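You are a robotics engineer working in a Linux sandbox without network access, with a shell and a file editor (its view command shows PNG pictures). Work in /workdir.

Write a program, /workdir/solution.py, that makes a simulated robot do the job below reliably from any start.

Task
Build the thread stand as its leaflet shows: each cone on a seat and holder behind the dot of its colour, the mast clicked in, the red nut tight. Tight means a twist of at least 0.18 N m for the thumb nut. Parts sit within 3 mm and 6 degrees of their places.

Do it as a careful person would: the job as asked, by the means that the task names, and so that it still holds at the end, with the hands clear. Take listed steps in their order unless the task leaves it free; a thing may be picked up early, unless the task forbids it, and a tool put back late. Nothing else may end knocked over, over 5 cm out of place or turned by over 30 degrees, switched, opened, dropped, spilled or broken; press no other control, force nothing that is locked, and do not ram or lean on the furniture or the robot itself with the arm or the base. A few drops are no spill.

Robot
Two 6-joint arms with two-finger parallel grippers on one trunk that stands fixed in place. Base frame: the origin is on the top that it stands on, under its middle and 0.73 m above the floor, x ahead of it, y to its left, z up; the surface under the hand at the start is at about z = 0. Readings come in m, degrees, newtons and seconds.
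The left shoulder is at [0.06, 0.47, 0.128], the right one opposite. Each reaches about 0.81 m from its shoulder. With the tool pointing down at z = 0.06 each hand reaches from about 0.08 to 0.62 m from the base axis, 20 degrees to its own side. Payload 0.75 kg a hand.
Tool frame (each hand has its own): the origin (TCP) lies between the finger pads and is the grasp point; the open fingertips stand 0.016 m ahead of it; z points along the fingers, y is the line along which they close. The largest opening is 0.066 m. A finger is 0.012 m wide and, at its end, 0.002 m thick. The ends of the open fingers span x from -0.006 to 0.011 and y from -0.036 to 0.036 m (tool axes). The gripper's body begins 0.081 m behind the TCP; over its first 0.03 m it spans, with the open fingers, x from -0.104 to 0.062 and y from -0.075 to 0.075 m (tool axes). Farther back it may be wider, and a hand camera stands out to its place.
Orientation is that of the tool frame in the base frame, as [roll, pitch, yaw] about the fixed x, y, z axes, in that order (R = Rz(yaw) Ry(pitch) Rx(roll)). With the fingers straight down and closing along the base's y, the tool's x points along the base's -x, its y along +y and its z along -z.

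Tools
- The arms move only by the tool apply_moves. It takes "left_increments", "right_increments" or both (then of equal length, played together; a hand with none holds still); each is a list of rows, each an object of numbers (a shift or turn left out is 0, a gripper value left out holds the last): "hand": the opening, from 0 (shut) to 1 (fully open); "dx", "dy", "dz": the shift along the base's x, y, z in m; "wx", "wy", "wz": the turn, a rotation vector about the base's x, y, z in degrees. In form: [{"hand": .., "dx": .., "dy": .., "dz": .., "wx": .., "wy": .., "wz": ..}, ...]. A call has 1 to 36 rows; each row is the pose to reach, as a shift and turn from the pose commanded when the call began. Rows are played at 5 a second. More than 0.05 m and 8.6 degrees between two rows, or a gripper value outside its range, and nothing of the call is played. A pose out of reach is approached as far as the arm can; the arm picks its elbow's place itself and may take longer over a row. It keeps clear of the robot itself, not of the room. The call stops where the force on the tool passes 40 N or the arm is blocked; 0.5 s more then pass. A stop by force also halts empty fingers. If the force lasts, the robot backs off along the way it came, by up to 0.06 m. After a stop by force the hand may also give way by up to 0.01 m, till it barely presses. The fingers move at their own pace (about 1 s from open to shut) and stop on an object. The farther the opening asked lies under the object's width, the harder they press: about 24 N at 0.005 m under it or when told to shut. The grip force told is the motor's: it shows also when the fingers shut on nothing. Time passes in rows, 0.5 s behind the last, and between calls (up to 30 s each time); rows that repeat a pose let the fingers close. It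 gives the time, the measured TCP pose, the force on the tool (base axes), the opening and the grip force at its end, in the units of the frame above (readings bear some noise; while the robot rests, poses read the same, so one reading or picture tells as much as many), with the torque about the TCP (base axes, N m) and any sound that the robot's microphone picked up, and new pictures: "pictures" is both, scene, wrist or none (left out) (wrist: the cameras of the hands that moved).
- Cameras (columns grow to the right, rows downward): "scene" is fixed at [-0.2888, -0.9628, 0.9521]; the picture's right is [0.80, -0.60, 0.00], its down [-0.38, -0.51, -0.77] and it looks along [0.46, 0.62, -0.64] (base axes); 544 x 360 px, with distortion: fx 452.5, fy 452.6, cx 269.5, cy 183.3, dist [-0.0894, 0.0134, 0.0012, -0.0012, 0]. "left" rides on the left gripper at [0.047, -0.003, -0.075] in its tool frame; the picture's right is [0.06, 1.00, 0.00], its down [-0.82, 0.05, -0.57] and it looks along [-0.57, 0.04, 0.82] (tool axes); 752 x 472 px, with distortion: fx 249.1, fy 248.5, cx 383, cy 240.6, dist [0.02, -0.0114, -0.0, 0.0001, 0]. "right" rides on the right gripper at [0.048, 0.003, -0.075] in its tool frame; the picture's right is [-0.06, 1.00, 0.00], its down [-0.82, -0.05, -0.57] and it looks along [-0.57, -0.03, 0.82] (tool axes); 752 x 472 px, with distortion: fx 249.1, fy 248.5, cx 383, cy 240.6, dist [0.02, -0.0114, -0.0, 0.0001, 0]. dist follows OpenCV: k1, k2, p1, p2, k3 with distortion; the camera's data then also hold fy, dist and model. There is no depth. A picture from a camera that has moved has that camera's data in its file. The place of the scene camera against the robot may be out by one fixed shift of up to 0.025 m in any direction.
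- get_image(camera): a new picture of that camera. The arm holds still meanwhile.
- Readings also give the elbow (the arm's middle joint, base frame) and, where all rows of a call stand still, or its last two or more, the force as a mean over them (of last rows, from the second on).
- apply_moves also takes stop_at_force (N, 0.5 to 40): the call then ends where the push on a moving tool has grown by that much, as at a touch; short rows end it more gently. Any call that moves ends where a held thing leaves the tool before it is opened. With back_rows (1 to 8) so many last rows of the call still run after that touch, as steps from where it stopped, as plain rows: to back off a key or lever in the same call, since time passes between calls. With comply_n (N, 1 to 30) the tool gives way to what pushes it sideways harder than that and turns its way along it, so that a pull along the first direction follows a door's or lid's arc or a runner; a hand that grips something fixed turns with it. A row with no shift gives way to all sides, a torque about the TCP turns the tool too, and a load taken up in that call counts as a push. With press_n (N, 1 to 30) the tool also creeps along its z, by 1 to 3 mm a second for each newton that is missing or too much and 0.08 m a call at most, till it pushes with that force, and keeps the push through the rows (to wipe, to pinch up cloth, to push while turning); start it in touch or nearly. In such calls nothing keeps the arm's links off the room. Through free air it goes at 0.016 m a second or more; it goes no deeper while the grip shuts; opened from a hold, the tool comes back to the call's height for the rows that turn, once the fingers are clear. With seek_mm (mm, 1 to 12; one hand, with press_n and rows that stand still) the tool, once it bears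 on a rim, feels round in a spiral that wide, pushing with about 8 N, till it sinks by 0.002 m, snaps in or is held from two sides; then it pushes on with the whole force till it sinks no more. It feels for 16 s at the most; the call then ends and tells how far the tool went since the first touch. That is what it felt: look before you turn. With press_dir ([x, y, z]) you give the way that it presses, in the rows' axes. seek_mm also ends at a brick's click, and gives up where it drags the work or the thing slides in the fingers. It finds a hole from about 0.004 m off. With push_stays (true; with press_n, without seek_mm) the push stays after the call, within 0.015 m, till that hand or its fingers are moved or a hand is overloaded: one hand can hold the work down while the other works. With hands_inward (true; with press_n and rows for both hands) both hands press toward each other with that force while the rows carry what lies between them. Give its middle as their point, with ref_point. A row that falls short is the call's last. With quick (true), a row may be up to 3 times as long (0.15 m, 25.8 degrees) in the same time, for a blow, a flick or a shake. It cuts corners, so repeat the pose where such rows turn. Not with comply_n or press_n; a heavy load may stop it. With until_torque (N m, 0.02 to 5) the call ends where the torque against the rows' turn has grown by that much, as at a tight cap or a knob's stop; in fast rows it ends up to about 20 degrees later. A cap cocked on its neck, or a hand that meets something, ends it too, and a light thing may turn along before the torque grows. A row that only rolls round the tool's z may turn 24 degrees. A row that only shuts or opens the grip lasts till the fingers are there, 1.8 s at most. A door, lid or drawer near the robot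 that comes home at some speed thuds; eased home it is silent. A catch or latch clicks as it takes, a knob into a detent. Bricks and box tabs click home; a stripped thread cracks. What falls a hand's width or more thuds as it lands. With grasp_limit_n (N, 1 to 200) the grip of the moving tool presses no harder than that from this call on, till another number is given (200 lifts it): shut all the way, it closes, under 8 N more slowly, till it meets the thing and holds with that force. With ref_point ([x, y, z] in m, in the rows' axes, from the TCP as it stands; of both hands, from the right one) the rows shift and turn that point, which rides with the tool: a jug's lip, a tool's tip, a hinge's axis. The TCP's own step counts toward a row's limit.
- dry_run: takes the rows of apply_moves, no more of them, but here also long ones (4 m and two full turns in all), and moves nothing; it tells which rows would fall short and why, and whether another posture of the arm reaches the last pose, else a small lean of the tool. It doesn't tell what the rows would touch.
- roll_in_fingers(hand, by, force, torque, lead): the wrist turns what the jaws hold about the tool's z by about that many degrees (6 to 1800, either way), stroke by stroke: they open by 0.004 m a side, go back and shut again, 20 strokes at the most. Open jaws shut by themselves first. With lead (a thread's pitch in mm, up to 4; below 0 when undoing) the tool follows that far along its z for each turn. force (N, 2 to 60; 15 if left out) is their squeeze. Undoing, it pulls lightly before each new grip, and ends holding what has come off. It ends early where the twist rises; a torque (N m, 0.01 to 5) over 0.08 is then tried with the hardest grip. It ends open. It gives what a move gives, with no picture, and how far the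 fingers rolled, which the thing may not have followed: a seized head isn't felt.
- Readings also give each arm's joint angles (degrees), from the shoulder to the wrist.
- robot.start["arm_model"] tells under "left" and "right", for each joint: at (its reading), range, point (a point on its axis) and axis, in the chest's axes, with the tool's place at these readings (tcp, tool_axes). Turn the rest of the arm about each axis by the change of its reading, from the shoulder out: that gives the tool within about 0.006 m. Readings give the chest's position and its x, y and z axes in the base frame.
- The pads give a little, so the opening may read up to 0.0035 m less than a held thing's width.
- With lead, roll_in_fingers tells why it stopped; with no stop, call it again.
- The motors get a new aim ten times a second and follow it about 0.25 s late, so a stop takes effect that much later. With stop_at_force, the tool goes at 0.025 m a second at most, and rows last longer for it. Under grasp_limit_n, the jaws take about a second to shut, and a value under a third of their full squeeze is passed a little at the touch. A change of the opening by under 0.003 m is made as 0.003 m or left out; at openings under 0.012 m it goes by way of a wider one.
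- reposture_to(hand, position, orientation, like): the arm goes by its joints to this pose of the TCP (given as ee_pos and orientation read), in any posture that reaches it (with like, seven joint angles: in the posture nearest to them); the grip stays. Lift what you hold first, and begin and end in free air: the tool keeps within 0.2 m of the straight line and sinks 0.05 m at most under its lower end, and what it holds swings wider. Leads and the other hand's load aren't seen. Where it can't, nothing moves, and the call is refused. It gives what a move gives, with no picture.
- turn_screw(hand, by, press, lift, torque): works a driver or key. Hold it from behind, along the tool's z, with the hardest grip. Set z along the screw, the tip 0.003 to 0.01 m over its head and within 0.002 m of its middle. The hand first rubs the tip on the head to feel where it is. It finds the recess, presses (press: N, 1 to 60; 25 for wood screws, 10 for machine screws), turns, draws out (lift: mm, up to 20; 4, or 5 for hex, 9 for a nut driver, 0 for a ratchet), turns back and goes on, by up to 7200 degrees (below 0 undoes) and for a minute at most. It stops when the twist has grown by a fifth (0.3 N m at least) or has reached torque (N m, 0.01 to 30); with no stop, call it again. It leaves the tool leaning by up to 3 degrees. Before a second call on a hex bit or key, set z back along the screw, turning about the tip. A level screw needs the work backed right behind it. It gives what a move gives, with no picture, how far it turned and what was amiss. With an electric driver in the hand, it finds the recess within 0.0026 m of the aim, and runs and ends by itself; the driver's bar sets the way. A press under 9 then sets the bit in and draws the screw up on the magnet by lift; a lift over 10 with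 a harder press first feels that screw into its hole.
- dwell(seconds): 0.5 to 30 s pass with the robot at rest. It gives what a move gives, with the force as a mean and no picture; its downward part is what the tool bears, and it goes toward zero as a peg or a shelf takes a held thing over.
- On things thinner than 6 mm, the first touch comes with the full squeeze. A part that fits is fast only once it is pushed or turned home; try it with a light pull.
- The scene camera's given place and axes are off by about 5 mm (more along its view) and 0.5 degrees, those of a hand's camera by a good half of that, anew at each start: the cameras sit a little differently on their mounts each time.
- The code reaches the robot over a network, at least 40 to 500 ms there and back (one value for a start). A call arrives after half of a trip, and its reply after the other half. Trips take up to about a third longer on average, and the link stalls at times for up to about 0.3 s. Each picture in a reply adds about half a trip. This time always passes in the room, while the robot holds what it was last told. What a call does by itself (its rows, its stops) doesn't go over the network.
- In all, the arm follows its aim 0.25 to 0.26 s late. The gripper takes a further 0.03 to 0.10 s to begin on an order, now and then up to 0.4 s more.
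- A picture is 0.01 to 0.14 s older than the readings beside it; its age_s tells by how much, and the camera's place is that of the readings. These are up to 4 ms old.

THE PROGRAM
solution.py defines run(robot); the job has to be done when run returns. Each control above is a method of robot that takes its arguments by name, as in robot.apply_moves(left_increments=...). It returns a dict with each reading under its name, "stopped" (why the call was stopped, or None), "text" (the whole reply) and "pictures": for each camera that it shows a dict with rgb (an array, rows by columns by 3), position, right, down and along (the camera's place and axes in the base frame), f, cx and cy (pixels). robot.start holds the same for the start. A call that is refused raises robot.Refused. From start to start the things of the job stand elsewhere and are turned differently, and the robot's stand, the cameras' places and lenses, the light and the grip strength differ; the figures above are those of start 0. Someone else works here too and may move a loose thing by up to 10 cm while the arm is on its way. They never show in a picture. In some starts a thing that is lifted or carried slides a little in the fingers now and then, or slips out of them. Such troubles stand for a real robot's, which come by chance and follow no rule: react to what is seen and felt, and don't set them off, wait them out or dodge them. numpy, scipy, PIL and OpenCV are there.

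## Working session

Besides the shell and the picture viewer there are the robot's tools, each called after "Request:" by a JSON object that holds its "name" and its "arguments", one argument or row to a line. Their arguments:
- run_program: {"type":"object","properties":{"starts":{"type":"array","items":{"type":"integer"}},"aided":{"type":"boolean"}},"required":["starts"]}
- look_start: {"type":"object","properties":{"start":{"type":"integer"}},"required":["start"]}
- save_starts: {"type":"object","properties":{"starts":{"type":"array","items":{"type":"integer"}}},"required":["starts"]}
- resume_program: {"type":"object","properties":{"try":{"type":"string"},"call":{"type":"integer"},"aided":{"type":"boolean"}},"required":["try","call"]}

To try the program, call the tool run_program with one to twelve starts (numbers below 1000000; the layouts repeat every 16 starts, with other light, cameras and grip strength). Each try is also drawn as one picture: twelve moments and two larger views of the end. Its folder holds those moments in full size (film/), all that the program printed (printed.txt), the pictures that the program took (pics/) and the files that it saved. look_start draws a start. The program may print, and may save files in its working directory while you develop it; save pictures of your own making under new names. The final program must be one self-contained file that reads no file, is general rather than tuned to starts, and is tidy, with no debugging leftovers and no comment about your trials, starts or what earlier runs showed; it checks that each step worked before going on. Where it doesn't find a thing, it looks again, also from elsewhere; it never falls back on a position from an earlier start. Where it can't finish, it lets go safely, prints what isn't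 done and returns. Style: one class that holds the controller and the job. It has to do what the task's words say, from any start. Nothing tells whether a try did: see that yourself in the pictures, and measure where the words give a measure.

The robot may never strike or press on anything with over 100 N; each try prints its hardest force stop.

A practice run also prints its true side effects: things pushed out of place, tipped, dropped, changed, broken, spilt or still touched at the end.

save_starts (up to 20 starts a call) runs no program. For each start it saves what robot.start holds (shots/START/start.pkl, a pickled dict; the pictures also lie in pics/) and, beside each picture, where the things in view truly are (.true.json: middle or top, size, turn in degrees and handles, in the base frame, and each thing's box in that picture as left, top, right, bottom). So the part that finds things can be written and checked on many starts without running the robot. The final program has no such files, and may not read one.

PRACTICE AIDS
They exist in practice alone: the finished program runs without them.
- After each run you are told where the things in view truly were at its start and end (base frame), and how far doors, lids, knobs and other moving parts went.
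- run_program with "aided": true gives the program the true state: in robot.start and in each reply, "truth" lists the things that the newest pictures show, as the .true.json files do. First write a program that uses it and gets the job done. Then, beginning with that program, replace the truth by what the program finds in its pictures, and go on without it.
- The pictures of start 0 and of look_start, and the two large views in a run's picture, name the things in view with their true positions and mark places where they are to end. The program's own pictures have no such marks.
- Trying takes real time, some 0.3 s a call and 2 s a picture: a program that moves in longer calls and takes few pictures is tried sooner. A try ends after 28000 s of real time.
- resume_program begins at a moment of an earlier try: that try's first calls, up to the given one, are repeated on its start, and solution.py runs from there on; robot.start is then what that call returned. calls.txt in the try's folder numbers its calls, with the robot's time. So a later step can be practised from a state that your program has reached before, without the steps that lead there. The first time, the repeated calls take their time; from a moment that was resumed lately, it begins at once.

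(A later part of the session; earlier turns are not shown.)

```bash
cd /workdir && cat src/70_handle.py
```

```text
    # ------------------------------------------------------------ taking a part

    def locate(self, view, part):
        """Updates the part's pose from the view, also if it has been moved a little; tells whether it shows."""
        upright = part.pose[2, 2] > 0.998
        if upright and part.kind == "mast":  # its flanks mirror the table, and their false edges would twist it
            rough = self.match([view], part, spread_of(8, 8, 0.2, 0.1, 0.1, 0.05), (14, 9, 6, 4)).pose
            fit = self.match([view], thing("mast", rough), spread_of(3, 3, 1, 0.4, 0.4, 4), (3, 2, 2), [part])
        else:
            height, tilt = (3, 0.6) if upright else (4, 4)
            fit = self.match([view], part, spread_of(8, 8, height, tilt, tilt, 6), (14, 9, 6, 4, 3, 2))
        dbg('locate', part.kind, round(fit.quality, 2), difference(fit.pose, part.pose) / [MM, MM, MM, DEG, DEG, DEG])
        if fit.quality < 0.65 and self.find_moved(view, part, 0.14, max(fit.quality + 0.05, 0.5)):
            return True
        if fit.quality > 0.45:
            part.pose = fit.pose
        return fit.quality > 0.45

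    def grip(self, part, plan):
        """Takes hold of the part, after making sure from close by of where it is."""
        arm, opening = plan.arm, min(part.shape.width + 0.022, FULL_OPENING)
        self.engage(arm)
        tool = part.pose @ plan.grasp
        rise, contact = self.approach_height(part, tool), apply(plan.grasp, PAD)
        hover = shift(z=rise) @ tool
        part.failures.append((arm.side, plan.lean))
        if not self.travel(arm, self.solve(arm, hover), opening, max(0.13, hover[2, 3] - 0.025)):
            raise Setback(f"the way to the {part.kind} is barred")
        for height in (rise - 0.024, 2 * MM):
            before = part.pose
            part.lost = not self.locate(self.look(arm), part)
            change = difference(part.pose @ shift(*contact), before @ shift(*contact))
            change[3:] *= (0, 0, part.shape.turns > 0 or abs(part.pose[2, 2]) < 0.7)
            if (part.lost or np.linalg.norm(change[:2]) > 0.012 or abs(change[5]) > 10 * DEG
                    or part.pose[:3, 2] @ before[:3, 2] < np.cos(12 * DEG)):
                part.failures.pop()
                raise Setback(f"the {part.kind} is not where it was")
            change[:3] = apply(part.pose, contact) - apply(tool, PAD)
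            tool = moved(tool @ shift(*PAD), change) @ shift(*-PAD)
            self.slide(arm, shift(z=height) @ tool, 0.008)
        if not self.settle(arm, tool, 1.6 * MM, 1.8 * MM, 2):
            self.settle(arm, tool, 2.5 * MM, 3 * MM, 3)
        dbg('at grasp', difference(self.tool(arm), tool) / [MM, MM, MM, DEG, DEG, DEG])
        shut = np.linalg.norm(difference(self.tool(arm), tool)[:3]) < 9 * MM and self.set_opening(arm, 0)
        dbg('width', arm.opening * 1000)
        if not shut or abs(arm.opening - part.shape.width) > 6 * MM:
            self.set_opening(arm, opening)
            self.slide(arm, shift(z=rise) @ tool)
            raise Setback(f"the fingers missed the {part.kind}")
        arm.held = Record(part=part, pose=inverse(self.tool(arm)) @ part.pose)

    def lift(self, arm):
        """Raises the held part clear of what it stood in or on, and looks how it is held."""
        part = arm.held.part
        rises = [self.site_pose(site)[2, 3] + site.depth + HOVER - part.pose[2, 3]
                 for site in self.sites if self.is_over(part, site)]
        rise = max([0.04 if part.kind == "mast" else 0.02] + [rise for rise in rises if rise < 0.09])
        self.slide(arm, shift(z=rise) @ self.tool(arm), 0.008)
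        self.check_hold(self.look(arm))

    def is_over(self, part, site):
        return np.linalg.norm((part.pose - self.site_pose(site))[:2, 3]) < 0.012

    def check_hold(self, view, others=()):
        """Finds how the held part sits between the fingers."""
        held = view.arm.held
        held.part.pose = view.tool @ held.pose
        pads, play = view.tool @ shift(*PAD), 0.8
        if held.part.kind == "collar":  # it is so low that only the fingers' tips hold it
            pads, play = pads @ shift(z=6 * MM), 2.5
        fit = fit_outline([view], [held.part], spread_of(play, 1, play, 0.5, 0.7, 0.7), pads, others, (5, 4, 3, 2))
        if fit.support < 0.6:
            first, most = fit.support, {"mast": 45, "collar": 90, "nut": 72}.get(held.part.kind, 18)
            for swing, sunk in itertools.product(np.arange(-most, most + 1, 4.5) * DEG, (0, 0.007, 0.014)):
                slip = shift(z=-sunk) @ pads @ turn(1, swing) @ inverse(pads)
                slid = Record(shape=held.part.shape, pose=slip @ held.part.pose)
                wide = fit_outline([view], [slid], spread_of(3, 1.5, 3, 1, 3, 1.5), pads, others, (12, 7, 4, 2))
                wide.support -= 0.1 * abs(swing) + 2 * sunk
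                fit = wide if wide.support > max(first + 0.08, fit.support) and wide.count > 20 else fit
            dbg('wide', round(first, 2), round(fit.support, 2))
        dbg('in hand', round(fit.support, 2), fit.count, to_twist(inverse(view.tool) @ fit.pose @ inverse(held.pose)) / [MM, MM, MM, DEG, DEG, DEG])
        if fit.support > 0.4:
            held.pose = inverse(view.tool) @ fit.pose
        if held.part.kind == "mast":
            self.sight_foot(view)

    @staticmethod
    def sight_foot(view):
        """Tilts the held mast about the pads, so that its foot lies at the first edge down its plain face."""
        held = view.arm.held
        eye = apply(inverse(held.pose), view.arm.mount[:3, 3])
        facing = turn(2, np.round(np.arctan2(eye[1], eye[0]) / (np.pi / 2)) * np.pi / 2)
        edge = apply(held.pose @ facing, np.array([(8, y, 0) for y in range(-4, 5)]) * MM)
        tilts = shift(*PAD) @ turn(1, np.arange(-7, 7, 0.1) * DEG) @ shift(*-PAD)
        pixels = project(view, apply(view.tool @ tilts, edge))[0]
        strength = np.linalg.norm(gradients(view, pixels)[1].mean(1), axis=1)
        peaks = (strength[1:-1] > np.maximum(strength[:-2], strength[2:])) & (strength[1:-1] > 5)
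        dbg('foot', (np.flatnonzero(peaks) - 69) / 10, strength[1:-1][peaks], strength[:40].max())
        if peaks.any() and lookup(view.clear, pixels[:peaks.argmax() + 2]).all():
            held.pose = tilts[peaks.argmax() + 1] @ held.pose

    # ------------------------------------------------------------ putting it in place

    def seen_site(self, view, site):
        """The site's pose as this view shows it."""
        seen = self.sight_plate(view) if site.base is self.plate else None
        if site.base is self.plate: dbg('plate', None if seen is None else (seen @ site.offset - self.site_pose(site))[:3, 3] * 1000)
        return self.site_pose(site) if seen is None else seen @ site.offset

    def sight_mast(self, view):
        """Updates the pose of the standing mast and of what sits on it."""
        top = [site.part for site in self.sites[12:] if site.part]
        others = self.obstacles(*top) + self.in_hand(view)
        stud = top[0].pose @ shift(z=0.19)
        fit = fit_outline([view], top, spread_of(3, 3, 1.5, 0.25, 0.25, 1), stud, others, (10, 7, 5, 3, 2))
        dbg('mast', round(fit.support, 2), fit.count, difference(fit.pose @ shift(z=0.2), top[0].pose @ shift(z=0.2)) / [MM, MM, MM, DEG, DEG, DEG])
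        if fit.support > 0.45:
            change = shift(*difference(fit.pose @ shift(z=0.19), stud)[:3])
            for part in top:
                part.pose = change @ part.pose

    def peek(self, arm, hover):
        """Looks at the mast's top from beside the hover pose, where the held part doesn't hide it."""
        across = (0.025, -0.025) if arm.held.part.kind == "bar" else (0, 0.02, -0.02)
        for offset in itertools.product((-0.028, -0.015), across):
            q = self.solve(arm, shift(*hover[:2, :2] @ offset) @ hover)
            if np.isfinite(q[0]) and self.travel(arm, q):
                return self.sight_mast(self.look(arm))

    def align(self, arm, site):
        """Brings the held part just over the site's mouth; gives the pose that it is to have there."""
        part, above = arm.held.part, shift(z=site.depth + HOVER)
        cost, home = self.best_delivery(arm, part, arm.held.pose, site)
        if np.isfinite(cost) and site.base and site.base.kind == "mast":
            self.peek(arm, above @ home)
            home = shift(*(self.site_pose(site) - home @ arm.held.pose)[:3, 3]) @ home
        if not (np.isfinite(cost) and self.travel(arm, self.solve(arm, above @ home))):
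            raise Setback(f"the way to the {part.kind}'s place is barred")
        for _ in range(4):
            view = self.look(arm)
            self.check_hold(view)
            pose, held = self.seen_site(view, site), view.tool @ arm.held.pose
            step = 2 * np.pi / (part.shape.turns or 3600)
            pose = pose @ turn(2, step * np.round(yaw_of(inverse(pose) @ held) / step))
            error = difference(above @ pose, held)
            dbg('align', error / [MM, MM, MM, DEG, DEG, DEG])
            if np.linalg.norm(error[:2]) < 2.5 * MM and abs(error[2]) < 4 * MM and np.linalg.norm(error[3:]) < 2 * DEG:
                break
            self.slide(arm, above @ self.delivering(part.shape, pose, arm.held.pose), 0.008)
        return pose

    def lower(self, arm, home, depth):
        """Lowers the held part through the site's mouth; tells whether it went all the way.

        The part counts as blocked where the arm trails its aim by more than it gives under a light push.
        """
        self.settle(arm, shift(z=depth + 3 * MM) @ home, 0.6 * MM, 2 * MM, 3)
        dbg('mouth', difference(self.tool(arm), shift(z=depth + 3 * MM) @ home) / [MM, MM, MM, DEG, DEG, DEG])
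        give = np.clip(0.05 * ((home[:3, 3] - SHOULDER[arm.side])[:2] ** 2).sum(), 6.5 * MM, 15 * MM)
        aim = max(depth - 0.011, 0)
        while True:
            self.slide(arm, shift(z=aim) @ home, 0.007 if aim == 0 and depth > 0.04 else 0.003, touching=True)
            level = self.tool(arm)[2, 3] - home[2, 3]
            dbg('lowered', difference(self.tool(arm), shift(z=aim) @ home) / [MM, MM, MM, DEG, DEG, DEG], round(aim * 1000))
            if level < 2.5 * MM or level - aim > give:
                if level > np.clip(0.6 * depth, 4.5 * MM, 7.5 * MM): dbg('BLOCKED', round(level * 1000))
                return level < np.clip(0.6 * depth, 4.5 * MM, 7.5 * MM)
            aim = 0 if aim > 0 and level < max(aim + 0.004, depth - 0.018) else aim - 0.005

    def has_taken(self, arm, site):
        """Whether the lowered part is truly in: the mast has to click, and the collar may have swivelled aside."""
        if site.kind == "collar":
            self.check_hold(self.look(arm), [site.base])
            return (self.tool(arm) @ arm.held.pose)[2, 2] > np.cos(25 * DEG)
        return site.kind != "mast" or self.click(arm, PUSHES)

    def click(self, arm, leads):
        """Pushes the mast home unless it is in its catch; tells whether it was heard to snap in."""
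        start = arm.q
        for lead in leads:
            if not self.clicked:
                self.press(arm, start, lead)
                dbg('press', round(lead / DEG, 1), apply(self.tool(arm), arm.held.pose[:3, 3]) * 1000, self.clicked)
        return self.clicked

    def turning(self, arm, stud, step):
        """The joint path that turns the tool about the stud in such steps, as far as it can go."""
        angles = step * np.arange(46)
        now = inverse(stud) @ self.tool(arm) @ arm.held.pose
        sink = min(now[2, 3], 0) + angles * PITCH / (2 * np.pi)  # a pull on the nut would draw the mast out
        nuts = stud @ shift(z=sink if step < 0 else 0) @ turn(2, yaw_of(now) + angles)
        path = self.solve(arm, nuts @ inverse(arm.held.pose))[1:]
        path = path[:np.argmin(np.r_[np.abs(np.diff(path, axis=0, prepend=[arm.q])).max(1) < 25 * DEG, False])]
        others = [t for t in self.obstacles() if t.kind not in ("mast", "bar", "collar")]
        return path[:np.argmin(np.r_[self.gaps(arm, path, 0.045, others).min(1) > 0.008, False])]

    @staticmethod
    def twist(arm, reply):
        """The torque against clockwise turning, as the wrist's last joint bears it."""
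        return -np.dot(reply[arm.side + "_moment"], forward(arm.side, arm.q)[:3, 2])

    def wring(self, arm, nut, drag):
        """Turns the seated nut on in small steps; gives the greatest twist that it bore beyond the drag."""
        twists = [0, 0]
        for q in self.turning(arm, nut, -3 * DEG)[:8]:
            twists.append(self.twist(arm, self.play(arm, [q, q], touching=True)) - drag)
            dbg('tight', round(twists[-1], 2), round(arm.q[5] / DEG))
            if min(twists[-2:]) > TIGHT:
                break
        return np.minimum(twists[1:], twists[:-1]).max()

    def turn_back(self, arm, nut):
        """Lets go of the nut, turns the hand back as far as it goes and grips anew; tells whether it could."""
        self.set_opening(arm, SHAPES["nut"].width + 0.012)
        path = self.turning(arm, nut, 7 * DEG)
        if len(path):
            if self.play(arm, path)["stopped"]:
                return False
            self.settle(arm, self.tool(arm, path[-1]), 1.5 * MM, 3 * MM, 2)
        self.set_opening(arm, 0)
        self.feel_grip(arm)
        return True

    def tighten(self, arm, site):
        """Screws the held nut down the stud, stroke by stroke; tells whether it got tight."""
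        drag, twists, lead = [], [0], 0.0
        for _ in range(45):
            nut = self.site_pose(site) @ shift(z=max(THREAD_LENGTH - lead, 0) - MM)
            path = self.turning(arm, nut, -7 * DEG)[:-2]
            if len(path):
                reply = self.play(arm, path, touching=True, until_torque=0.15)
                dbg('turn', len(path), apply(self.tool(arm), arm.held.pose[:3, 3]) * 1000, round(arm.q[5] / DEG), reply[arm.side + '_contact_force'], round(self.twist(arm, reply), 2), reply[arm.side + '_width'])
                if reply["stopped"]:
                    twists.append(self.wring(arm, nut, max(np.median(drag or [0]), 0.06)))
                else:
                    drag.append(self.twist(arm, reply))
                    lead += 7 * DEG * len(path) * PITCH / (2 * np.pi)
            tight = max(twists) > TIGHT or sum(twist > 0.8 * TIGHT for twist in twists) > 2
            if tight and (self.click(arm, PUSHES[:3]) or len(twists) > 4):
                break
            if lead > 2.2 * THREAD_LENGTH or not self.turn_back(arm, nut):
                break
        return tight

    def release(self, arm, pose):
        """Lets go of the held part, which now has this pose, and draws the fingers clear of it."""
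        part, arm.held = arm.held.part, None
        part.pose = pose
        self.set_opening(arm, min(part.shape.width + 0.011, FULL_OPENING))
        self.draw_up(arm, self.approach_height(part, self.tool(arm)) - 0.01)

    def insert(self, arm, site):
        """Brings the held part onto the site, feeling round if need be."""
        part = arm.held.part
        short = {"nut": THREAD_LENGTH, "mast": 2 * MM}.get(site.kind, 0)
        for ahead, aside in np.array(NUDGES) * MM:
            home = self.delivering(part.shape, shift(z=short) @ self.align(arm, site), arm.held.pose)
            x, y = home[:2, 1]
            home = shift(aside * x + ahead * y, aside * y - ahead * x) @ home
            if self.lower(arm, home, site.depth - short) and self.has_taken(arm, site):
                return
            self.slide(arm, shift(z=site.depth - short + HOVER) @ home, 0.008)
        raise Setback(f"the {part.kind} does not go in")

    def leave(self, arm, site):
        """Fastens the held part on the site if it is the nut, lets go and looks whether it sits there."""
        part = arm.held.part
        fast = site.kind != "nut" or self.tighten(arm, site)
        if site.kind == "nut": dbg('TIGHT', fast)
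        self.release(arm, self.site_pose(site))
        part.failures = []
        part.lost = not self.sits(arm, part, site)
        if part.lost or not fast:
            raise Setback(f"the {part.kind} does not sit " + ("in its place" if part.lost else "tight"))
        if site.kind != "table":
            part.placed, site.part = True, part
            if site.base is self.plate:
                self.calibrate()

    def sits(self, arm, part, site):
        """Looks whether the part sits on the site; in doubt, also from elsewhere."""
        across, heights = 3 if site.kind == "table" else 0.6, []
        for attempt in range(3):
            view = self.next_view(arm, part.pose[None, :3, 3], np.ones(1)) if attempt else self.look(arm)
            part.pose = pose = self.seen_site(view, site)
            fit = self.match([view], part, spread_of(across, across, 4, 0.2, 0.2, 2), (8, 5, 3, 2))
            dbg('placed', round(fit.quality, 2), difference(fit.pose, pose) / [MM, MM, MM, DEG, DEG, DEG])
            part.pose = self.site_pose(site)
            if fit.quality > 0.4:
                heights.append(fit.pose[2, 3] - pose[2, 3])
                if abs(np.median(heights)) < (3 if site.kind == "nut" else 6) * MM:
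                    return True
        return False

    def set_aside(self, arm):
        """Puts the held part down on a free place near by; upright, unless the hand can't do that."""
        part, here = arm.held.part, self.tool(arm)[:3, 3]
        sites = self.table_sites(part, here)[:120:3] + self.lying_sites(part, here)
        costs = np.array([self.best_delivery(arm, part, arm.held.pose, site)[0] for site in sites])
        if not np.isfinite(costs).any():
            raise Unfinished(f"there is no room to put the {part.kind} down")
        site = sites[costs.clip(5).argmin()]
        self.insert(arm, site)
        self.leave(arm, site)

    def let_down(self, arm):
        """Lowers the held part onto whatever is under it, and lets go."""
        path = self.solve(arm, shift(z=-np.arange(0, 0.3, 0.004)) @ self.tool(arm))
        path = path[np.isfinite(path[:, 0])]
        free = self.gaps(arm, path, arm.opening, self.obstacles(), arm.held).min(1) > 0
        self.play(arm, [arm.q, *path[:np.argmin(np.r_[free, False])]], touching=True)
        self.release(arm, self.tool(arm) @ arm.held.pose)

    # ------------------------------------------------------------ the job

    def install(self, site, early):
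        """Takes a fitting part to the site or a step nearer to it; tells whether that was the last step.

        Before the site's turn, the part is only brought out of a place where it would get hemmed in.
        """
        self.current = part = self.part_for(site)
        if part.lost:
            self.search(part)
        there = self.is_over(part, site) and part.pose[2, 2] > 0.99
        height = part.pose[2, 3] - self.site_pose(site)[2, 3]
        if there and abs(height) < 4 * MM and site.kind != "nut" and (site.kind != "mast" or self.clicked):
            part.pose, part.placed, site.part = self.site_pose(site), True, part
            return True
        threaded = there and site.kind == "nut" and (abs(height) < THREAD_LENGTH - MM or not self.clicked)
        plan = threaded and self.cheapest(part, site) or self.plan(part, site)
        if not (early and plan.site is site):
            dbg('PLAN', part.kind, part.pose[:2, 3] * 1000, plan.arm.side, round(plan.lean / DEG), round(plan.cost, 2), plan.site.kind)
            self.grip(part, plan)
            if not threaded:
                self.lift(plan.arm)
                self.insert(plan.arm, plan.site)
            self.leave(plan.arm, plan.site)
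        return plan.site is site

    def work_at(self, site, early=False):
        """Fills the site, beginning anew after each setback."""
        for _ in range(12):
            try:
                for arm in self.arms.values():
                    if arm.held:
                        self.set_aside(arm)
                if site.part or self.install(site, early):
                    return
            except Setback as setback:
                dbg('SETBACK', setback)
                print(f"Starting the step anew: {setback}.")
        raise Unfinished(f"the {site.kind} could not be put in place")

    def lay_out_sites(self):
        """The places of the parts, in the leaflet's order."""
        def site(kind, colour, base, offset, mouth):
            return Record(kind=kind, colour=colour, base=base, offset=offset, depth=mouth - offset[2, 3], part=None)

        for kind, height in (("seat", 0), ("holder", 11 * MM), ("cone", 11 * MM)):
            colours = self.dot_colours if kind == "cone" else [None] * len(PIN_Y)
            self.sites += [site(kind, colour, self.plate, shift(0, y, PLATE_TOP + height), PIN_TOP)
                           for y, colour in zip(PIN_Y, colours)]
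        mast, = (part for part in self.parts if part.kind == "mast")
        self.sites += [site("mast", None, self.plate, shift(z=PLATE_TOP + 0.4 * MM), SOCKET_TOP),
                       site("bar", None, mast, shift(z=164.5 * MM) @ turn(2, np.pi / 2), 201 * MM),
                       site("collar", None, mast, shift(z=176.5 * MM), 201 * MM),
                       site("nut", None, mast, shift(z=186.5 * MM), 201 * MM)]
        for rank, place in enumerate(self.sites):
            place.rank = rank

    def withdraw(self):
        """Puts down what is still held, and takes the hands out of the way."""
        for arm, step in itertools.product(self.arms.values(), (self.set_aside, self.let_down, self.park)):
            try:
                if arm.held or step == self.park:
                    step(arm)
            except (Setback, Unfinished, ValueError, self.robot.Refused) as trouble:
                print(f"While clearing the {arm.side} hand: {trouble}.")

    def build(self):
        try:
            self.survey()
            self.lay_out_sites()
            for site in self.sites[:8]:
                self.work_at(site)
            for site in self.sites[12:]:
                self.work_at(site, early=True)
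            for site in self.sites[8:]:
                self.work_at(site)
            if not self.clicked:
                self.sites[12].part = None
                raise Unfinished("the mast has come out of its catch")
            print("The thread stand is built.")
        except (Unfinished, ValueError, self.robot.Refused) as trouble:
            dbg('UNFINISHED', trouble)
            left = [" ".join(filter(None, (site.colour, site.kind))) for site in self.sites if site.part is None]
            print(f"Not finished: {trouble}. Not in place: {', '.join(left) or 'all parts'}.")
        self.withdraw()


def run(robot):
    ThreadStandBuilder(robot).build()
```

```bash
cd /workdir && cat src/50_see.py src/55_find.py src/60_plan.py
```

```text
    # ------------------------------------------------------------ seeing

    def look(self, arm):
        """A new picture of the arm's camera, straightened, with the fingers masked out."""
        reply = self.robot.apply_moves(**{arm.side + "_increments": [{"dz": 0.0}]}, pictures="wrist")
        self.take_readings(arm, reply)
        self.feel_grip(arm)
        rgb = reply["pictures"][arm.side]["rgb"].astype(np.float32)
        image = cv2.GaussianBlur(cv2.remap(rgb, arm.straighten, None, cv2.INTER_CUBIC,
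                                           borderMode=cv2.BORDER_REPLICATE), (0, 0), 0.6).clip(0)
        view = Record(arm=arm, q=arm.q, opening=arm.opening, image=image, focal=arm.focal, centre=arm.centre,
                      colours=None, edges=None)
        if len(arm.finger_views) < 5 and not arm.held:
            self.measure_mount(view)
        view.clear = self.clear_pixels(arm, arm.opening)
        return self.place_view(view)

    def place_view(self, view):
        view.tool = self.tool(view.arm, view.q)
        view.camera = view.tool @ view.arm.mount
        view.from_base = inverse(view.camera)
        return view

    @staticmethod
    def clear_pixels(arm, opening, fingers=True):
        rows, columns = arm.straighten.shape[:2]
        covered = ((arm.straighten < 1) | (arm.straighten > (columns - 2, rows - 2))).any(2).astype(np.uint8)
        covered[[0, -1]] = covered[:, [0, -1]] = 1
        lens = Record(from_base=inverse(arm.mount), focal=arm.focal, centre=arm.centre)
        for hull in FINGER_HULLS if fingers else ():
            for corners in np.split(both_fingers(np.array(hull) * MM, opening), 2):
                pixels = project(lens, corners)[0].clip(-9e3, 9e3).astype(np.int32)
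                cv2.fillConvexPoly(covered, cv2.convexHull(pixels), 1)
        return cv2.dilate(covered, np.ones((7, 7), np.uint8)) == 0

    def measure_mount(self, view):
        """Finds how the camera truly sits on the hand from the fingers' edges in its picture."""
        arm = view.arm
        dusk = np.dstack([view.image.max(2).clip(55, 110)] * 3)
        lens = Record(camera=arm.told_mount, from_base=inverse(arm.told_mount), focal=arm.focal, centre=arm.centre,
                      image=dusk, clear=self.clear_pixels(arm, 0, fingers=False))
        fingers = Record(shape=finger_outline(view.opening), pose=shift())
        fit = fit_outline([lens], [fingers], spread_of(3, 3, 3, 0.15, 0.15, 0.15), arm.told_mount, (),
                          (26, 14, 8, 4, 3, 2))
        if fit.support > 0.5:
            arm.finger_views.append(to_twist(inverse(fit.pose)))
            arm.mount = from_twist(np.median(arm.finger_views, 0)) @ arm.told_mount

    def stand(self):
        """The plate and what sits on it."""
        return [self.plate] + [part for part in self.parts if part.placed]

    def sight_plate(self, view, guess=None):
        """The plate's pose as this view shows it; good sightings are kept for the calibration."""
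        stand = [t for t in self.stand() if t.kind in ("plate", "seat", "holder")]
        others = self.obstacles(*stand) + self.in_hand(view)
        if guess is not None:
            fit = fit_outline([view], [thing("plate", guess)], spread_of(15, 15, 15, 3, 3, 3), None, others,
                              (12, 9, 7, 5, 4, 3, 2, 2))
        else:
            fit = fit_outline([view], stand, spread_of(2, 2, 2, 0.4, 0.4, 0.4), view.tool, others, (5, 3, 2))
        if fit.support < 0.45 or fit.count < 60:
            return None
        fitted = [Record(shape=t.shape, pose=fit.pose @ inverse(self.plate.pose) @ t.pose) for t in stand]
        exact = fit_outline([view], fitted, spread_of(3, 3, 3, 0.6, 0.6, 0.6), view.camera, others, (2,))
        doubt = (2 * inverse(exact.information + np.diag(spread_of(20, 20, 20, 4, 4, 4) ** -2))
                 + np.diag(spread_of(0.3, 0.3, 0.3, 0.07, 0.07, 0.07) ** 2))
        self.sightings.append(Record(arm=view.arm, q=view.q, plate=view.from_base @ exact.pose,
                                     weights=np.linalg.cholesky(inverse(doubt)).T))
        return fit.pose

    def calibrate(self):
        """Solves for the plate's place and each arm's errors, so that all sightings agree."""
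        arms = list(self.arms.values())
        usual = np.r_[np.array([1, 1, 1, 2, 2, 3, 0.1, 0.1, 1]) * DEG, spread_of(0.5, 0.5, 0.5, 0.2, 0.2, 0.2)]
        groups = [(k, arm, [s for s in self.sightings if s.arm is arm]) for k, arm in enumerate(arms)]
        groups = [(k, arm, *(np.array([getattr(s, name) for s in seen]) for name in ("q", "plate", "weights")))
                  for k, arm, seen in groups if seen]

        def misfit(x):
            plate, errors = shift(x[0], x[1]) @ turn(2, x[2]), x[3:].reshape(2, -1)
            terms = [(errors / usual).ravel()]
            for k, arm, q, seen, weights in groups:
                off = inverse(self.tool(arm, q, errors[k]) @ arm.mount) @ plate @ inverse(seen)
                twists = np.c_[off[:, :3, 3], Rotation.from_matrix(off[:, :3, :3]).as_rotvec()]
                terms.append((weights @ twists[..., None]).ravel())
            return np.concatenate(terms)

        old = self.plate.pose
        start = np.r_[old[:2, 3], np.arctan2(old[1, 0], old[0, 0]), arms[0].errors, arms[1].errors]
        x = least_squares(misfit, start, loss="soft_l1", f_scale=2, x_scale=0.01, max_nfev=12, ftol=1e-3).x
        arms[0].errors, arms[1].errors = x[3:].reshape(2, -1)
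        change = shift(x[0], x[1]) @ turn(2, x[2]) @ inverse(old)
        for t in filter(None, [self.plate, self.block, self.leaflet, *self.parts]):
            t.pose = change @ t.pose

    @staticmethod
    def in_hand(view):
        held = view.arm.held
        return [Record(shape=held.part.shape, pose=view.tool @ held.pose)] if held else []

    def next_view(self, arm, points, worth, lowest=0.27):
        """Goes to a pose, unlike the arm's earlier ones, that shows the most of the points; and looks."""
        x, y, z, swing, lean = self.random.uniform((0.08, -0.6, lowest, -110 * DEG, -15 * DEG),
                                                   (0.5, 0.6, 0.31, 110 * DEG, 35 * DEG), (1500, 5)).T
        shoulder = SHOULDER[arm.side]
        tools = shift(x, shoulder[1] + y, z) @ pointing(np.arctan2(y, x - shoulder[0]) + swing, lean)
        q = self.solve(arm, tools)
        ahead, aside = tools[:, :2, 3].T
        usable = np.isfinite(q[:, 0]) & (np.abs(aside) < 0.62) & ((aside < 0.3) | (ahead < 0.3))
        q, cameras = q[usable], tools[usable] @ arm.mount
        lens = Record(from_base=inverse(cameras), focal=arm.focal, centre=arm.centre)
        roomy = cv2.erode(self.clear_pixels(arm, FULL_OPENING).astype(np.uint8), np.ones((31, 31), np.uint8))
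        rays = points - cameras[:, None, :3, 3]
        distance = np.linalg.norm(rays, axis=2)
        shown = lookup(roomy, project(lens, points)[0]) * (-rays[..., 2] / distance > 0.6)
        gains = (shown * worth * np.minimum(0.4 / distance, 1.4)).sum(1) / worth.sum()
        for earlier in arm.cameras:
            apart = np.linalg.norm((cameras - earlier)[:, :3] * [0.2, 0.2, 0.2, 1], axis=(1, 2))
            gains *= 1 - 0.7 * np.exp(-(apart / 0.14) ** 2)
        for k in np.argsort(-gains * (1 - 0.08 * np.abs(q - arm.q).max(1)))[:40]:
            if (self.gaps(arm, q[k:k + 1], FULL_OPENING, self.obstacles()).min() > 0.012
                    and self.travel(arm, q[k], None if arm.held else FULL_OPENING, 0 if self.floor else 0.13)):
                arm.cameras = arm.cameras[-5:] + [cameras[k]]
                worth[shown[k] > 0] *= 0.15
                break
        return self.look(arm)

    def plate_points(self):
        return apply(self.plate.pose, np.array([(x, y, PLATE_TOP) for y in PIN_Y for x in (DOT_X, 0.02)]))

    def gauge_arm(self, arm, views):
        """Calibrates the arm from several views of the plate."""
        self.engage(arm)
        for _ in range(10):
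            if sum(s.arm is arm for s in self.sightings) >= 5:
                return True
            views.append(self.next_view(arm, self.plate_points(), np.ones(8)))
            dots = find_dots(views[-1])
            if dots or sum(s.arm is arm for s in self.sightings) >= 2:
                if self.sight_plate(views[-1], dots[0] if dots else None) is not None:
                    self.calibrate()
        return self.gauged(arm)

    def gauged(self, arm):
        return sum(s.arm is arm for s in self.sightings) >= 3

    # ------------------------------------------------------------ finding the parts

    def match(self, views, part, spread=spread_of(9, 9, 1.2, 0.4, 0.4, 9), reaches=(4, 3, 2), but=()):
        """Fits the part near its pose, and rates the fit by edges and colour."""
        others = self.obstacles(part, *but) + [t for t in self.in_hand(views[0]) if t.shape is not part.shape]
        fit = fit_outline(views, [part], spread, shift(*middle_of(part)), others, reaches)
        share = colour_share(views[0], part.colour, apply(fit.pose, part.shape.probes))[0] if part.colour else 1
        fit.quality = fit.support * min(1, fit.shown / 0.7) * min(1, 0.3 + share) * min(1, fit.count / 25)
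        return fit

    def confirmation(self, views, part, but=()):
        """How well each of the views shows the part just where it is thought to be."""
        return [self.match([view], part, spread_of(2, 2, 1, 0.3, 0.3, 1.5), (3, 2), but).quality for view in views]

    def vacant(self, points, *but):
        """Which of the points lie over the work area, and not over a known thing."""
        x, y = apply(inverse(self.plate.pose), points)[:, :2].T
        free = (-0.42 < x) & (x < 0.36) & (np.abs(y) < 0.52)
        for t in self.obstacles(*but):
            near = free & (np.abs(points - middle_of(t))[:, :2] < t.shape.reach).all(1)
            free[near] = distance_to(t.shape, apply(inverse(t.pose), points[near] * [1, 1, 0] + [0, 0, 0.008])) > 0.006
        return free

    def detect(self, view, kind, colour, within, most, but=()):
        """Things of the kind that the view shows standing where within() allows, the best fitting first."""
        shape = SHAPES[kind]
        poses = likely_poses(view, shape, colour, resting(shape, 0), within, most)
        found = [thing(kind, pose, colour) for pose in poses]
        for part in found:
            fit = self.match([view], part, but=but)
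            part.pose, part.quality = fit.pose, fit.quality
        return sorted(found, key=lambda part: -part.quality)

    def missing(self):
        counts = [(kind, colour, count - sum((p.kind, p.colour) == (kind, colour) for p in self.parts))
                  for kind, colour, count in KIT]
        return [entry for entry in counts if entry[2]]

    def find_parts(self, views, fresh, need):
        """Adds the missing parts that one of the fresh views shows and another view confirms."""
        for kind, colour, count in self.missing():
            for view in fresh:
                for part in self.detect(view, kind, colour, self.vacant, 2 * count + 2) if count else ():
                    if (count and part.quality > need and self.vacant(middle_of(part)[None])[0]
                            and max(self.confirmation([v for v in views if v is not view], part)) > need - 0.1):
                        self.parts.append(part)
                        count -= 1

    def find_moved(self, view, part, radius, need):
        """Looks for the part standing on the table round its last place; tells whether the view shows it."""
        kind, colour, but = part.kind, part.colour, (part,)
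        if kind == "mast":
            kind, colour, but = "mast in block", "wood", (part, self.block)

        def within(points):
            return self.vacant(points, *but) & (np.linalg.norm((points - part.pose[:3, 3])[:, :2], axis=1) < radius)

        for best in self.detect(view, kind, colour, within, 4, but)[:1]:
            dbg('again', round(best.quality, 2), difference(best.pose, part.pose)[:3] * 1000)
            if best.quality > need:
                part.pose = best.pose
                if part.kind == "mast":
                    self.block.pose, part.pose = best.pose, best.pose @ shift(z=MAST_FOOT)
                return True
        return False

    def plausible(self, guess):
        """Whether a fallen part could lie so: borne from below, and not where another of its kind is."""
        skin, middle = apply(guess.pose, guess.shape.skin), middle_of(guess)
        gaps = np.minimum(skin[:, 2], self.room(skin))
        feet = (skin - middle)[gaps < 6 * MM] @ turn(2, np.arange(8) * np.pi / 4)[:, :3, 0].T
        apart = [np.linalg.norm(middle_of(t) - middle) for t in self.obstacles() if t.kind == guess.kind]
        return (-8 * MM < gaps.min() < 5 * MM and feet.max(0).min() > -15 * MM
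                and min(apart, default=1) > 0.75 * min(guess.shape.width, guess.shape.height))

    def find_fallen(self, views, part, radius, need):
        """Looks for the part in any attitude, also on the stand; tells whether two of the views agree on it."""
        def within(points):
            free = np.linalg.norm((points - part.pose[:3, 3])[:, :2], axis=1) < radius
            free[free] = self.room(points[free]) > 2 * MM
            return free

        shape, found = part.shape, []
        rests = [rest for tilt in shape.falls + shape.askew for level in (0, PLATE_TOP)
                 for rest in resting(shape, tilt * DEG, None, level)]
        poses = likely_poses(views[0], shape, part.colour or "steel", rests, within, 20)
        if part.kind == "mast":  # upright, it mirrors the table
            rests = [rest for level in (0, MAST_FOOT, 0.039) for rest in resting(shape, 0, None, level)]
            poses += likely_poses(views[0], shape, "wood", rests, within, 14)
        guesses = [(pose, spread_of(6, 6, 5, 7, 7, 7)) for pose in poses]
        guesses += [(shift(z=up * MM) @ self.site_pose(site), spread_of(0.6, 0.6, 3, 0.5, 0.5, 2))
                    for site in self.sites if site.base is self.plate or site.base.placed for up in (0, 6, 11)]
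        for pose, spread in guesses:
            guess = thing(part.kind, pose, part.colour)
            fit = self.match(views[:1], guess, spread)
            if fit.quality > 0.35:
                guess.pose = fit.pose
                guess.pose = self.match(views, guess, spread, (6, 4, 3, 2)).pose
                if self.plausible(guess):
                    found.append((np.sort(self.confirmation(views, guess))[-2:] @ (0.7, 0.3), guess))
        quality, best = max(found, key=lambda f: f[0], default=(0, None))
        dbg('fallen', round(quality, 2), best is not None and np.r_[middle_of(best) * 1000, np.arccos(best.pose[2, 2].clip(-1, 1)) / DEG])
        if quality > need:
            part.pose = squared(best)
        return quality > need

    def search(self, part):
        """Looks from several sides for a part that is no longer where it was."""
        arms = sorted(filter(self.gauged, self.arms.values()),
                      key=lambda arm: np.linalg.norm(SHOULDER[arm.side] - part.pose[:3, 3]))
        grid = np.array([(x, y, 0) for x in np.linspace(-1, 1, 7) for y in np.linspace(-1, 1, 7)])
        views, lowest = [], 0.27 if part.kind == "mast" else 0.17
        for arm, radius, need in zip(itertools.cycle(arms), (0.13, 0.2, 0.3, 0.5), (0.66, 0.58, 0.5, 0.5)):
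            points, worth = part.pose[:3, 3] * [1, 1, 0] + 0.8 * radius * grid, np.exp(-(grid ** 2).sum(1))
            self.engage(arm)
            for _ in range(4):
                views.insert(0, self.next_view(arm, points, worth, lowest))
                if (self.find_moved(views[0], part, radius + 0.1, need if part.kind == "mast" else 0.75)
                        or len(views) > 1 and self.find_fallen(views[:4], part, radius + 0.1, need)):
                    part.lost = False
                    return
        raise Unfinished(f"the {part.kind} is lost")

    def find_leaflet(self, views):
        """Places the leaflet, which leans behind the plate, by its edges in all views."""
        shape, best = SHAPES["leaflet"], []
        places = np.array([(x, y, 0) for x in np.arange(0.06, 0.17, 0.003) for y in np.arange(-0.08, 0.08, 0.005)])
        places = apply(self.plate.pose, places)
        for rest in turn(2, np.arange(-6, 6.1, 1.5) * DEG):
            samples = np.c_[apply(rest, shape.edges[::2, :3]), shape.edges[::2, 3:] @ rest[:3, :3].T]
            scores = sum(edge_scores(view, places, samples) ** 2 for view in views)
            best.append((scores.max(), shift(*places[scores.argmax()]) @ rest))
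        self.leaflet = thing("leaflet", max(best, key=lambda b: b[0])[1])

    def split_mast(self):
        mast, = (part for part in self.parts if part.kind == "mast in block")
        self.block = thing("block", mast.pose)
        vars(mast).update(vars(thing("mast", mast.pose @ shift(z=MAST_FOOT))))

    def survey(self):
        """Finds the plate, calibrates the right arm on it and finds the parts."""
        right, left = self.arms["right"], self.arms["left"]
        row = np.array([(x, y, 0) for x in (0.3, 0.38) for y in np.arange(-0.5, 0.1, 0.04)])
        worth, views = np.ones(len(row)), []
        self.engage(right)
        while self.plate is None and len(views) < 12:
            views.append(self.next_view(right, row, worth))
            dots = find_dots(views[-1])
            if dots:
                self.plate, self.dot_colours = thing("plate", dots[0]), dots[1]
                if self.sight_plate(views[-1], dots[0]) is None:
                    self.plate = None
        if self.plate is None or not self.gauge_arm(right, views):
            raise Unfinished("the base plate was not found")
        cells = np.array([(x, y, 0) for x in np.arange(-0.33, 0.21, 0.04) for y in np.arange(-0.38, 0.39, 0.04)
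                          if x < 0.1 or abs(y) > 0.2])
        cells = apply(self.plate.pose, cells)
        cells = cells[np.linalg.norm(cells - SHOULDER["right"] * [1, 1, 0], axis=1) > 0.12]
        worth = np.ones(len(cells))
        views += [self.next_view(right, cells, worth) for _ in range(3)]
        if self.plate.pose[1, 3] > -0.3:
            self.gauge_arm(left, views)
        self.find_leaflet([self.place_view(view) for view in views])
        for need in (0.75, 0.55):
            self.find_parts(views, views[::-1], need)
        for attempt in range(16):
            if not self.missing():
                self.floor = 0.0
                self.split_mast()
                self.fixtures.append(thing("other kits", self.plate.pose))
                return
            arm = left if attempt // 4 % 2 and self.gauged(left) else right
            self.engage(arm)
            views.append(self.next_view(arm, cells, worth))
            self.find_parts(views, views[-1:], 0.55)
        raise Unfinished("not found: " + ", ".join(f"{colour} {kind}" for kind, colour, _ in self.missing()))
    # ------------------------------------------------------------ planning a grasp

    def rate(self, arm, tools, rise, opening, part):
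        """The cost of coming down by rise to each of the tool poses; infinite where it can't be done."""
        q = self.solve(arm, shift(z=np.linspace(0, rise, 3))[:, None] @ tools)
        able, costs = np.isfinite(q).all((0, 2)), np.full(len(tools), np.inf)
        if able.any():
            q = q[:, able]
            gaps = self.gaps(arm, q.reshape(-1, 6), opening, self.obstacles(part))
            gaps = np.delete(gaps, 1, axis=1).reshape(3, able.sum(), -1).min(0)
            margins = np.minimum(q - JOINT_LOW, JOINT_HIGH - q).min(0)
            crowded = 3 * ((1 - gaps / 0.025).clip(0) ** 4).sum(1) + np.where(gaps.min(1) > 1.2 * MM, 0, np.inf)
            strained = ((1 - margins / (18 * DEG)).clip(0) ** 2).sum(1) + 0.1 * (q[0, :, [3, 5]] ** 2).sum(0)
            costs[able] = crowded + strained
        return costs

    @staticmethod
    def symmetries(shape):
        return turn(2, np.arange(0, 2 * np.pi - 0.01, 2 * np.pi / (shape.turns or 24)))

    def grasps(self, part, lean):
        """Tool poses that take the part at this lean from its axis, with the fingertips clear of the table."""
        shape = part.shape
        turns = self.symmetries(shape)
        if not shape.turns:
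            turns = turn(2, np.arctan2(part.pose[2, 1], part.pose[2, 0])) @ turns
        tools = part.pose @ shift(z=shape.grip) @ turns @ pointing(0, lean) @ shift(*-PAD * [part.kind != "nut", 1, 1])
        tools = tools[(np.abs(tools[:, 2, 1]) < 0.1) & (tools[:, 2, 2] < -0.5)]
        lowest = apply(tools, np.array(FINGER_HULLS[0]) * MM)[..., 2].min(1)
        return shift(z=(3.2 * MM - lowest).clip(0)) @ tools

    @staticmethod
    def approach_height(part, tool):
        """How far above its grasp the tool has its fingertips well over the part."""
        return apply(part.pose, np.vstack(part.shape.corners))[:, 2].max() + 0.045 - tool[2, 3]

    @staticmethod
    def delivering(shape, poses, in_hand):
        """The tool's poses with the shape at these poses, or higher if the fingertips reach below it."""
        tools = poses @ inverse(in_hand)
        tips = apply(tools, np.array(FINGER_HULLS[0]) * MM)[..., 2].min(-1)
        return shift(z=(apply(poses, np.vstack(shape.corners))[..., 2].min(-1) + 1.8 * MM - tips).clip(0)) @ tools

    def best_delivery(self, arm, part, in_hand, site):
        """The cost and the tool pose of the best way to put the part, held so, on the site."""
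        tools = self.delivering(part.shape, self.site_pose(site) @ self.symmetries(part.shape), in_hand)
        costs = self.rate(arm, tools, site.depth + HOVER, min(part.shape.width + 0.011, FULL_OPENING), part)
        return costs.min() + 4 * np.isinf(costs).mean() * (site.kind == "nut"), tools[costs.argmin()]

    def best_grasp(self, arm, part, site):
        """The cheapest grasp with which the arm can both take the part and put it on the site; or None."""
        plans, steep = [], STEEP_FOR_SEAT if part.kind == "seat" else STEEP_LEAN
        for lean in LEANS if part.pose[2, 2] > 0.99 else LEANS_AFTER_FALL:
            tools = self.grasps(part, lean)
            if len(tools):
                costs = self.rate(arm, tools, self.approach_height(part, tools[0]), part.shape.width + 0.022, part)
                if np.isfinite(costs.min()):
                    tool = tools[costs.argmin()]
                    in_hand = inverse(tool) @ part.pose
                    cost = costs.min() + self.best_delivery(arm, part, in_hand, site)[0] + 2 * lean ** 2
                    cost += 2 * part.failures.count((arm.side, lean))
                    cost += 5 * (abs(lean) > steep and site.kind != "table")
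                    plans.append(Record(arm=arm, cost=cost, lean=lean, grasp=inverse(part.pose) @ tool, site=site))
        return min((plan for plan in plans if np.isfinite(plan.cost)), key=lambda plan: plan.cost, default=None)

    def table_sites(self, part, near, rest=turn(2, np.pi / 2)):
        """Free places on the table, the nearest first, at which the part can be put down so turned."""
        if part.kind == "mast" and rest[2, 2] == 1:
            return [Record(kind="table", base=self.block, offset=shift(z=MAST_FOOT), depth=0.03, rank=0)]
        places = apply(self.plate.pose, np.array([(x, y, 0) for x in np.arange(-0.26, 0.15, 0.02)
                                                  for y in np.arange(-0.38, 0.39, 0.02)]))
        spots = places[:, None] + apply(rest, part.shape.probes[::2]) * [1, 1, 0] + [0, 0, 0.008]
        places = places[self.room(spots, part).min(1) > 0.026]
        return [Record(kind="table", base=None, offset=shift(*place) @ rest, depth=0.0, rank=0)
                for place in places[np.argsort(np.linalg.norm(places[:, :2] - near[:2], axis=1))]]

    def lying_sites(self, part, near):
        """Free places on the table at which the part can be laid on its side or, if it is flat, on its rim."""
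        tilt, = part.shape.falls[1:2] or part.shape.askew[2:3]
        sides = resting(part.shape, tilt * DEG, np.arange(8) * np.pi / 4)
        return [site for rest in sides for site in self.table_sites(part, near, rest)[:9:4]]

    def cheapest(self, part, site):
        plans = filter(None, (self.best_grasp(arm, part, site) for arm in self.arms.values() if self.gauged(arm)))
        return min(plans, key=lambda plan: plan.cost, default=None)

    def part_for(self, site):
        loose = [p for p in self.parts if not p.placed and p.kind == site.kind and site.colour in (None, p.colour)]
        return max(loose, key=lambda p: (p.lost, p is self.current, p.pose[1, 3]))

    def foreseen(self, part, pose, site):
        """The cheapest way to take the part from this pose to the site, once the earlier sites are filled."""
        poses = [p.pose for p in self.parts]
        for earlier in self.sites[:site.rank]:
            if earlier.part is None:
                self.part_for(earlier).pose = self.site_pose(earlier)
        part.pose = pose
        plan = self.cheapest(part, site)
        for p, pose in zip(self.parts, poses):
            p.pose = pose
        return plan

    def relays(self, part, site, stops):
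        """Plans for a first step to one of the stops, each after the cost of the whole way to the site."""
        options = []
        for stop in stops:
            onward = self.foreseen(part, self.site_pose(stop), site) if len(options) < 6 else None
            first = onward and self.cheapest(part, stop)
            options += [(first.cost + onward.cost + 2, first)] if first else []
        return options

    def plan(self, part, site):
        """Which arm takes the part, and how: straight to the site, or first to a handier place or attitude."""
        direct = self.foreseen(part, part.pose, site)
        if direct and part.kind == "mast" and part.pose[2, 2] < 0.99:
            direct.cost += 20  # taken up from the table, it hides its foot; its block is the easier aim
        if direct and direct.cost < 5:
            return direct
        handy = np.array([0.24, 0.7 * self.plate.pose[1, 3]])
        standing = self.table_sites(part, handy)[:120:3]
        options = self.relays(part, site, standing) + ([(direct.cost, direct)] if direct else [])
        if not options and part.pose[2, 2] < 0.7:
            lying = self.lying_sites(part, handy)
            for goal in [site, *standing[:3]]:
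                options = options or self.relays(part, goal, lying)
        if options:
            return min(options, key=lambda option: option[0])[1]
        if any(not self.gauged(arm) and self.gauge_arm(arm, []) for arm in self.arms.values()):
            return self.plan(part, site)
        raise Unfinished(f"there is no way to take the {part.kind} to its place")

    @staticmethod
    def site_pose(site):
        return site.base.pose @ site.offset if site.base else site.offset
```

```bash
cd /workdir && cat dev/summ.py | head -60; ls runs | tail -30; for r in 053 054; do for d in runs/$r*; do :; done; done; ls -d runs/054* | head -3
```

```text
"one-screen summary of runs"
import sys,glob,re,numpy as np
for d in sorted(sum((glob.glob(f'/workdir/runs/{a}*') for a in sys.argv[1:]),[]),key=lambda d:(d.split('/')[-1][:3],int(d.split('start')[1]))):
    L=open(d+'/dbg.txt').read().split('\n'); out=[]
    nums=lambda l:np.array([float(x) for x in l.split('[')[2].split(']')[0].split()])
    for l in L:
        w=l.split()
        if len(w)<3 or not l.startswith('['): continue
        k=w[2]; at=w[0][1:]
        if k=='PLAN': cur=w[3]; out.append(f"{w[3][:2]}{'L' if 'left' in l else ''}{w[-3] if w[-3]!='0' else ''}{'>t' if w[-1]=='table' else ''}")
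        elif k in('STOP',): out.append(f"<{at} {l.split('hand): ')[-1][:42] if 'hand)' in l else l[14:70]}>")
        elif k=='SETBACK': out.append(f"<{at} SB {' '.join(w[3:])}>")
        elif k=='again': out.append(f"<{at} again {' '.join(w[3:])}>")
        elif k=='BLOCKED': out.append(f"<{at} blocked {w[3]}>")
        elif k=='in' and (np.abs(nums(l)[:3]).max()>2.5 or np.abs(nums(l)[3:]).max()>3 or float(w[4])<.5): out.append(f"<{at} hand {w[4]} {nums(l).round().astype(int)}>")
        elif k=='placed' and (float(w[3])<.55 or np.abs(nums(l)[:3]).max()>2.5): out.append(f"<{at} placed {w[3]} {nums(l).round().astype(int)}>")
        elif k=='at' and np.abs(nums(l)[:3]).max()>2.6: out.append(f"<{at} grasp {nums(l)[:3].round().astype(int)}>")
        elif k=='plate' and w[3]=='None': out.append('np')
        elif k=='press' and w[3]!='3.3': out.append(f'<press {w[3]}>')
        elif k=='TIGHT': out.append('TIGHT '+w[3])
        elif k=='route' and w[-1]=='None': out.append('nr')
        elif k=='fallen': out.append(f"<{at} F {w[3]} {nums(l).round().astype(int) if l.count('[')>1 else ''}>")
        elif k=='HEARD' and w[3]!='snap': out.append(f'<{at} HEARD {w[3]}>')
        elif k=='MISS': out.append(f'<{at} MISS {w[3]}>')
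        elif k=='DROP': out.append(f'<{at} DROP {w[5]}/{w[7]}>')
        elif k=='UNFINISHED': out.append(' '.join(w[2:]))
        elif k=='Traceback': out.append('EXC '+[x for x in L if x][-1])
    print(d.split('/')[-1],' '.join(out),'\n')
050_start223
051_start223
052_start223
053_start240
053_start241
053_start242
053_start243
053_start244
053_start245
053_start246
053_start247
054_start248
054_start249
054_start250
054_start251
054_start252
054_start253
054_start254
054_start255
055_start304
055_start305
055_start306
055_start307
055_start308
055_start309
055_start310
055_start311
056_start252
057_start250
058_start252
runs/054_start248
runs/054_start249
runs/054_start250
```

```bash
cd /workdir && cat dev/tail.py
```

```text
# ======== dev only
import pickle, time, traceback, os
class _Log:
    def __init__(s, robot):
        s.r = robot; s.start = robot.start; s.Refused = robot.Refused; s.calls = [("start", {}, s.slim(robot.start))]
    def slim(s, r):
        r = dict(r); r['pictures'] = {k: dict(p, rgb=cv2.imencode('.png', p['rgb'], [cv2.IMWRITE_PNG_COMPRESSION, 1])[1]) for k, p in (r.get('pictures') or {}).items() if k != 'scene'}; return r
    def __getattr__(s, name):
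        def f(**kw):
            key = next((k for k in kw if k.endswith('_increments')), None)
            if _ARMED and key and len(kw[key]) > 3:
                rows = kw[key]; k = int(_RNG.integers(1, len(rows))); w = _ARMED.pop(); dbg('DROP at row', k, 'of', len(rows))
                rows = rows[:k + 2]; rows[k]['hand'] = min(1, (w + .012) / .066); rows += [dict(rows[-1], hand=rows[k]['hand'])] * 2
                getattr(s.r, name)(**{key: rows[:36]}); s.calls.append((name, {key: rows}, s.calls[-1][2]))
                kw = {key: [{'hand': 0.0}] * 2}; r = dict(getattr(s.r, name)(**kw), stopped='drop'); s.calls.append((name, kw, s.slim(r))); return r
            r = getattr(s.r, name)(**kw); s.calls.append((name, kw, s.slim(r)))
            if r.get('stopped'): dbg('STOP', name, r['stopped'])
            if r.get('heard'): dbg('HEARD', r['heard'])
            return r
        return f
_L = None; _ARMED = []; _DROPS = {}; _RNG = None
def dbg(*a):
    with np.printoptions(precision=2, suppress=True, linewidth=200), open('dbg.txt', 'a') as f:
        print('[%d %.0fs]' % (len(_L.calls) - 1, _L.calls[-1][2].get('time_s', 0)), *a, file=f)
def run(robot):
    global _L, _RNG
    _RNG = np.random.default_rng(int(robot.start['left_ee_pos'][0] * 1e4) + int(time.time()) % 1000)
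    _L = _Log(robot); t = time.time()
    try:
        b = ThreadStandBuilder.__new__(ThreadStandBuilder)
        if _RESUME:
            b.__dict__.update(pickle.load(open(_RESUME, 'rb'))); b.robot = _L; b.survey = lambda: None
            for x in b.obstacles(): x.kind = x.kind.replace('next kit', 'other kits'); x.shape = SHAPES[x.kind]; x.lost = getattr(x, 'lost', False); x.failures = []; b.current = None
            if not b.block: b.split_mast()
            done = [s.part for s in b.sites]; b.sites = []; b.lay_out_sites(); b.lay_out_sites = lambda: None
            for s, p in zip(b.sites, done): s.part = p
            b.clicked = bool(b.sites[12].part)
        else: b.__init__(_L)
        b.build()
    except Exception: print('EXC'); dbg(traceback.format_exc()[-600:])
    pickle.dump(_L.calls, open('log.pkl', 'wb')); pickle.dump(_LOOKS, open('looks.pkl', 'wb')); print('real %.0f cpu %.0f' % (time.time() - t, time.process_time()))
def _wrap(name, after):
    f = getattr(ThreadStandBuilder, name, None)
    if f is None: return
    def g(self, *a, **k):
        t = time.process_time(); r = f(self, *a, **k); after(self, r, time.process_time() - t, *a, **k); return r
    setattr(ThreadStandBuilder, name, g)
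_RESUME = None
_wrap('survey', lambda s, r, t: dbg('survey %.1fs' % t, s.plate.pose[:2, 3] * 1000, (inverse(s.plate.pose) @ s.leaflet.pose)[:2, 3] * 1000, *[np.r_[a.errors[:9] / DEG] for a in s.arms.values()]))
_wrap('route', lambda s, r, t, *a: dbg('route %.2fs' % t, a[3:], None if r is None else len(r)) if r is None or t > 2 else 0)
_inst = ThreadStandBuilder.install
def _install(s, site, early):
    pickle.dump({k: v for k, v in s.__dict__.items() if k != 'robot' and not callable(v)}, open('state_%d.pkl' % (len(_L.calls) - 1), 'wb')); return _inst(s, site, early)
ThreadStandBuilder.install = _install
_LOOKS = {}
def _rec(s, v, t, arm):
    _LOOKS[len(_L.calls) - 1] = dict(side=arm.side, mount=arm.mount, errors=arm.errors, lens=(arm.focal, arm.centre), held=arm.held and (arm.held.part.kind, arm.held.pose, arm.held.part.colour),
        things=[(t.kind, t.pose, t.colour, t.placed) for t in s.obstacles()])
_wrap('look', _rec)
_align = ThreadStandBuilder.align
def _al(s, arm, site):
    p = arm.held.part
    if _DROPS.get(p.kind, 0) > 0 and not getattr(p, 'dropped', 0): _DROPS[p.kind] -= 1; p.dropped = 1; _ARMED.append(p.shape.width)
    return _align(s, arm, site)
ThreadStandBuilder.align = _al
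_MISS = {}
_lower = ThreadStandBuilder.lower
def _lo(s, arm, home, depth):
    p = arm.held.part
    if _MISS.get(p.kind, 0) > 0 and depth > 0:
        _MISS[p.kind] -= 1; d = _RNG.choice([-5, -3.5, 3.5, 5]); x, y = home[:2, 1]; dbg('MISS', d); home = shift(d * MM * y, -d * MM * x) @ home
    return _lower(s, arm, home, depth)
ThreadStandBuilder.lower = _lo
_play = ThreadStandBuilder.play; _N = [0]
def _pl(s, arm, path, *a, **k):
    if 'until_torque' in k:
        _N[0] += 1
        if _N[0] == _MISS.get('pop'):
            for up in (0.02, 0.025, 0.03):
                if s.clicked: c = arm.command; s.command(arm, [shift(z=up) @ c] * 3 + [c] * 2); dbg('PULL', up, s.clicked)
    return _play(s, arm, path, *a, **k)
ThreadStandBuilder.play = _pl
```

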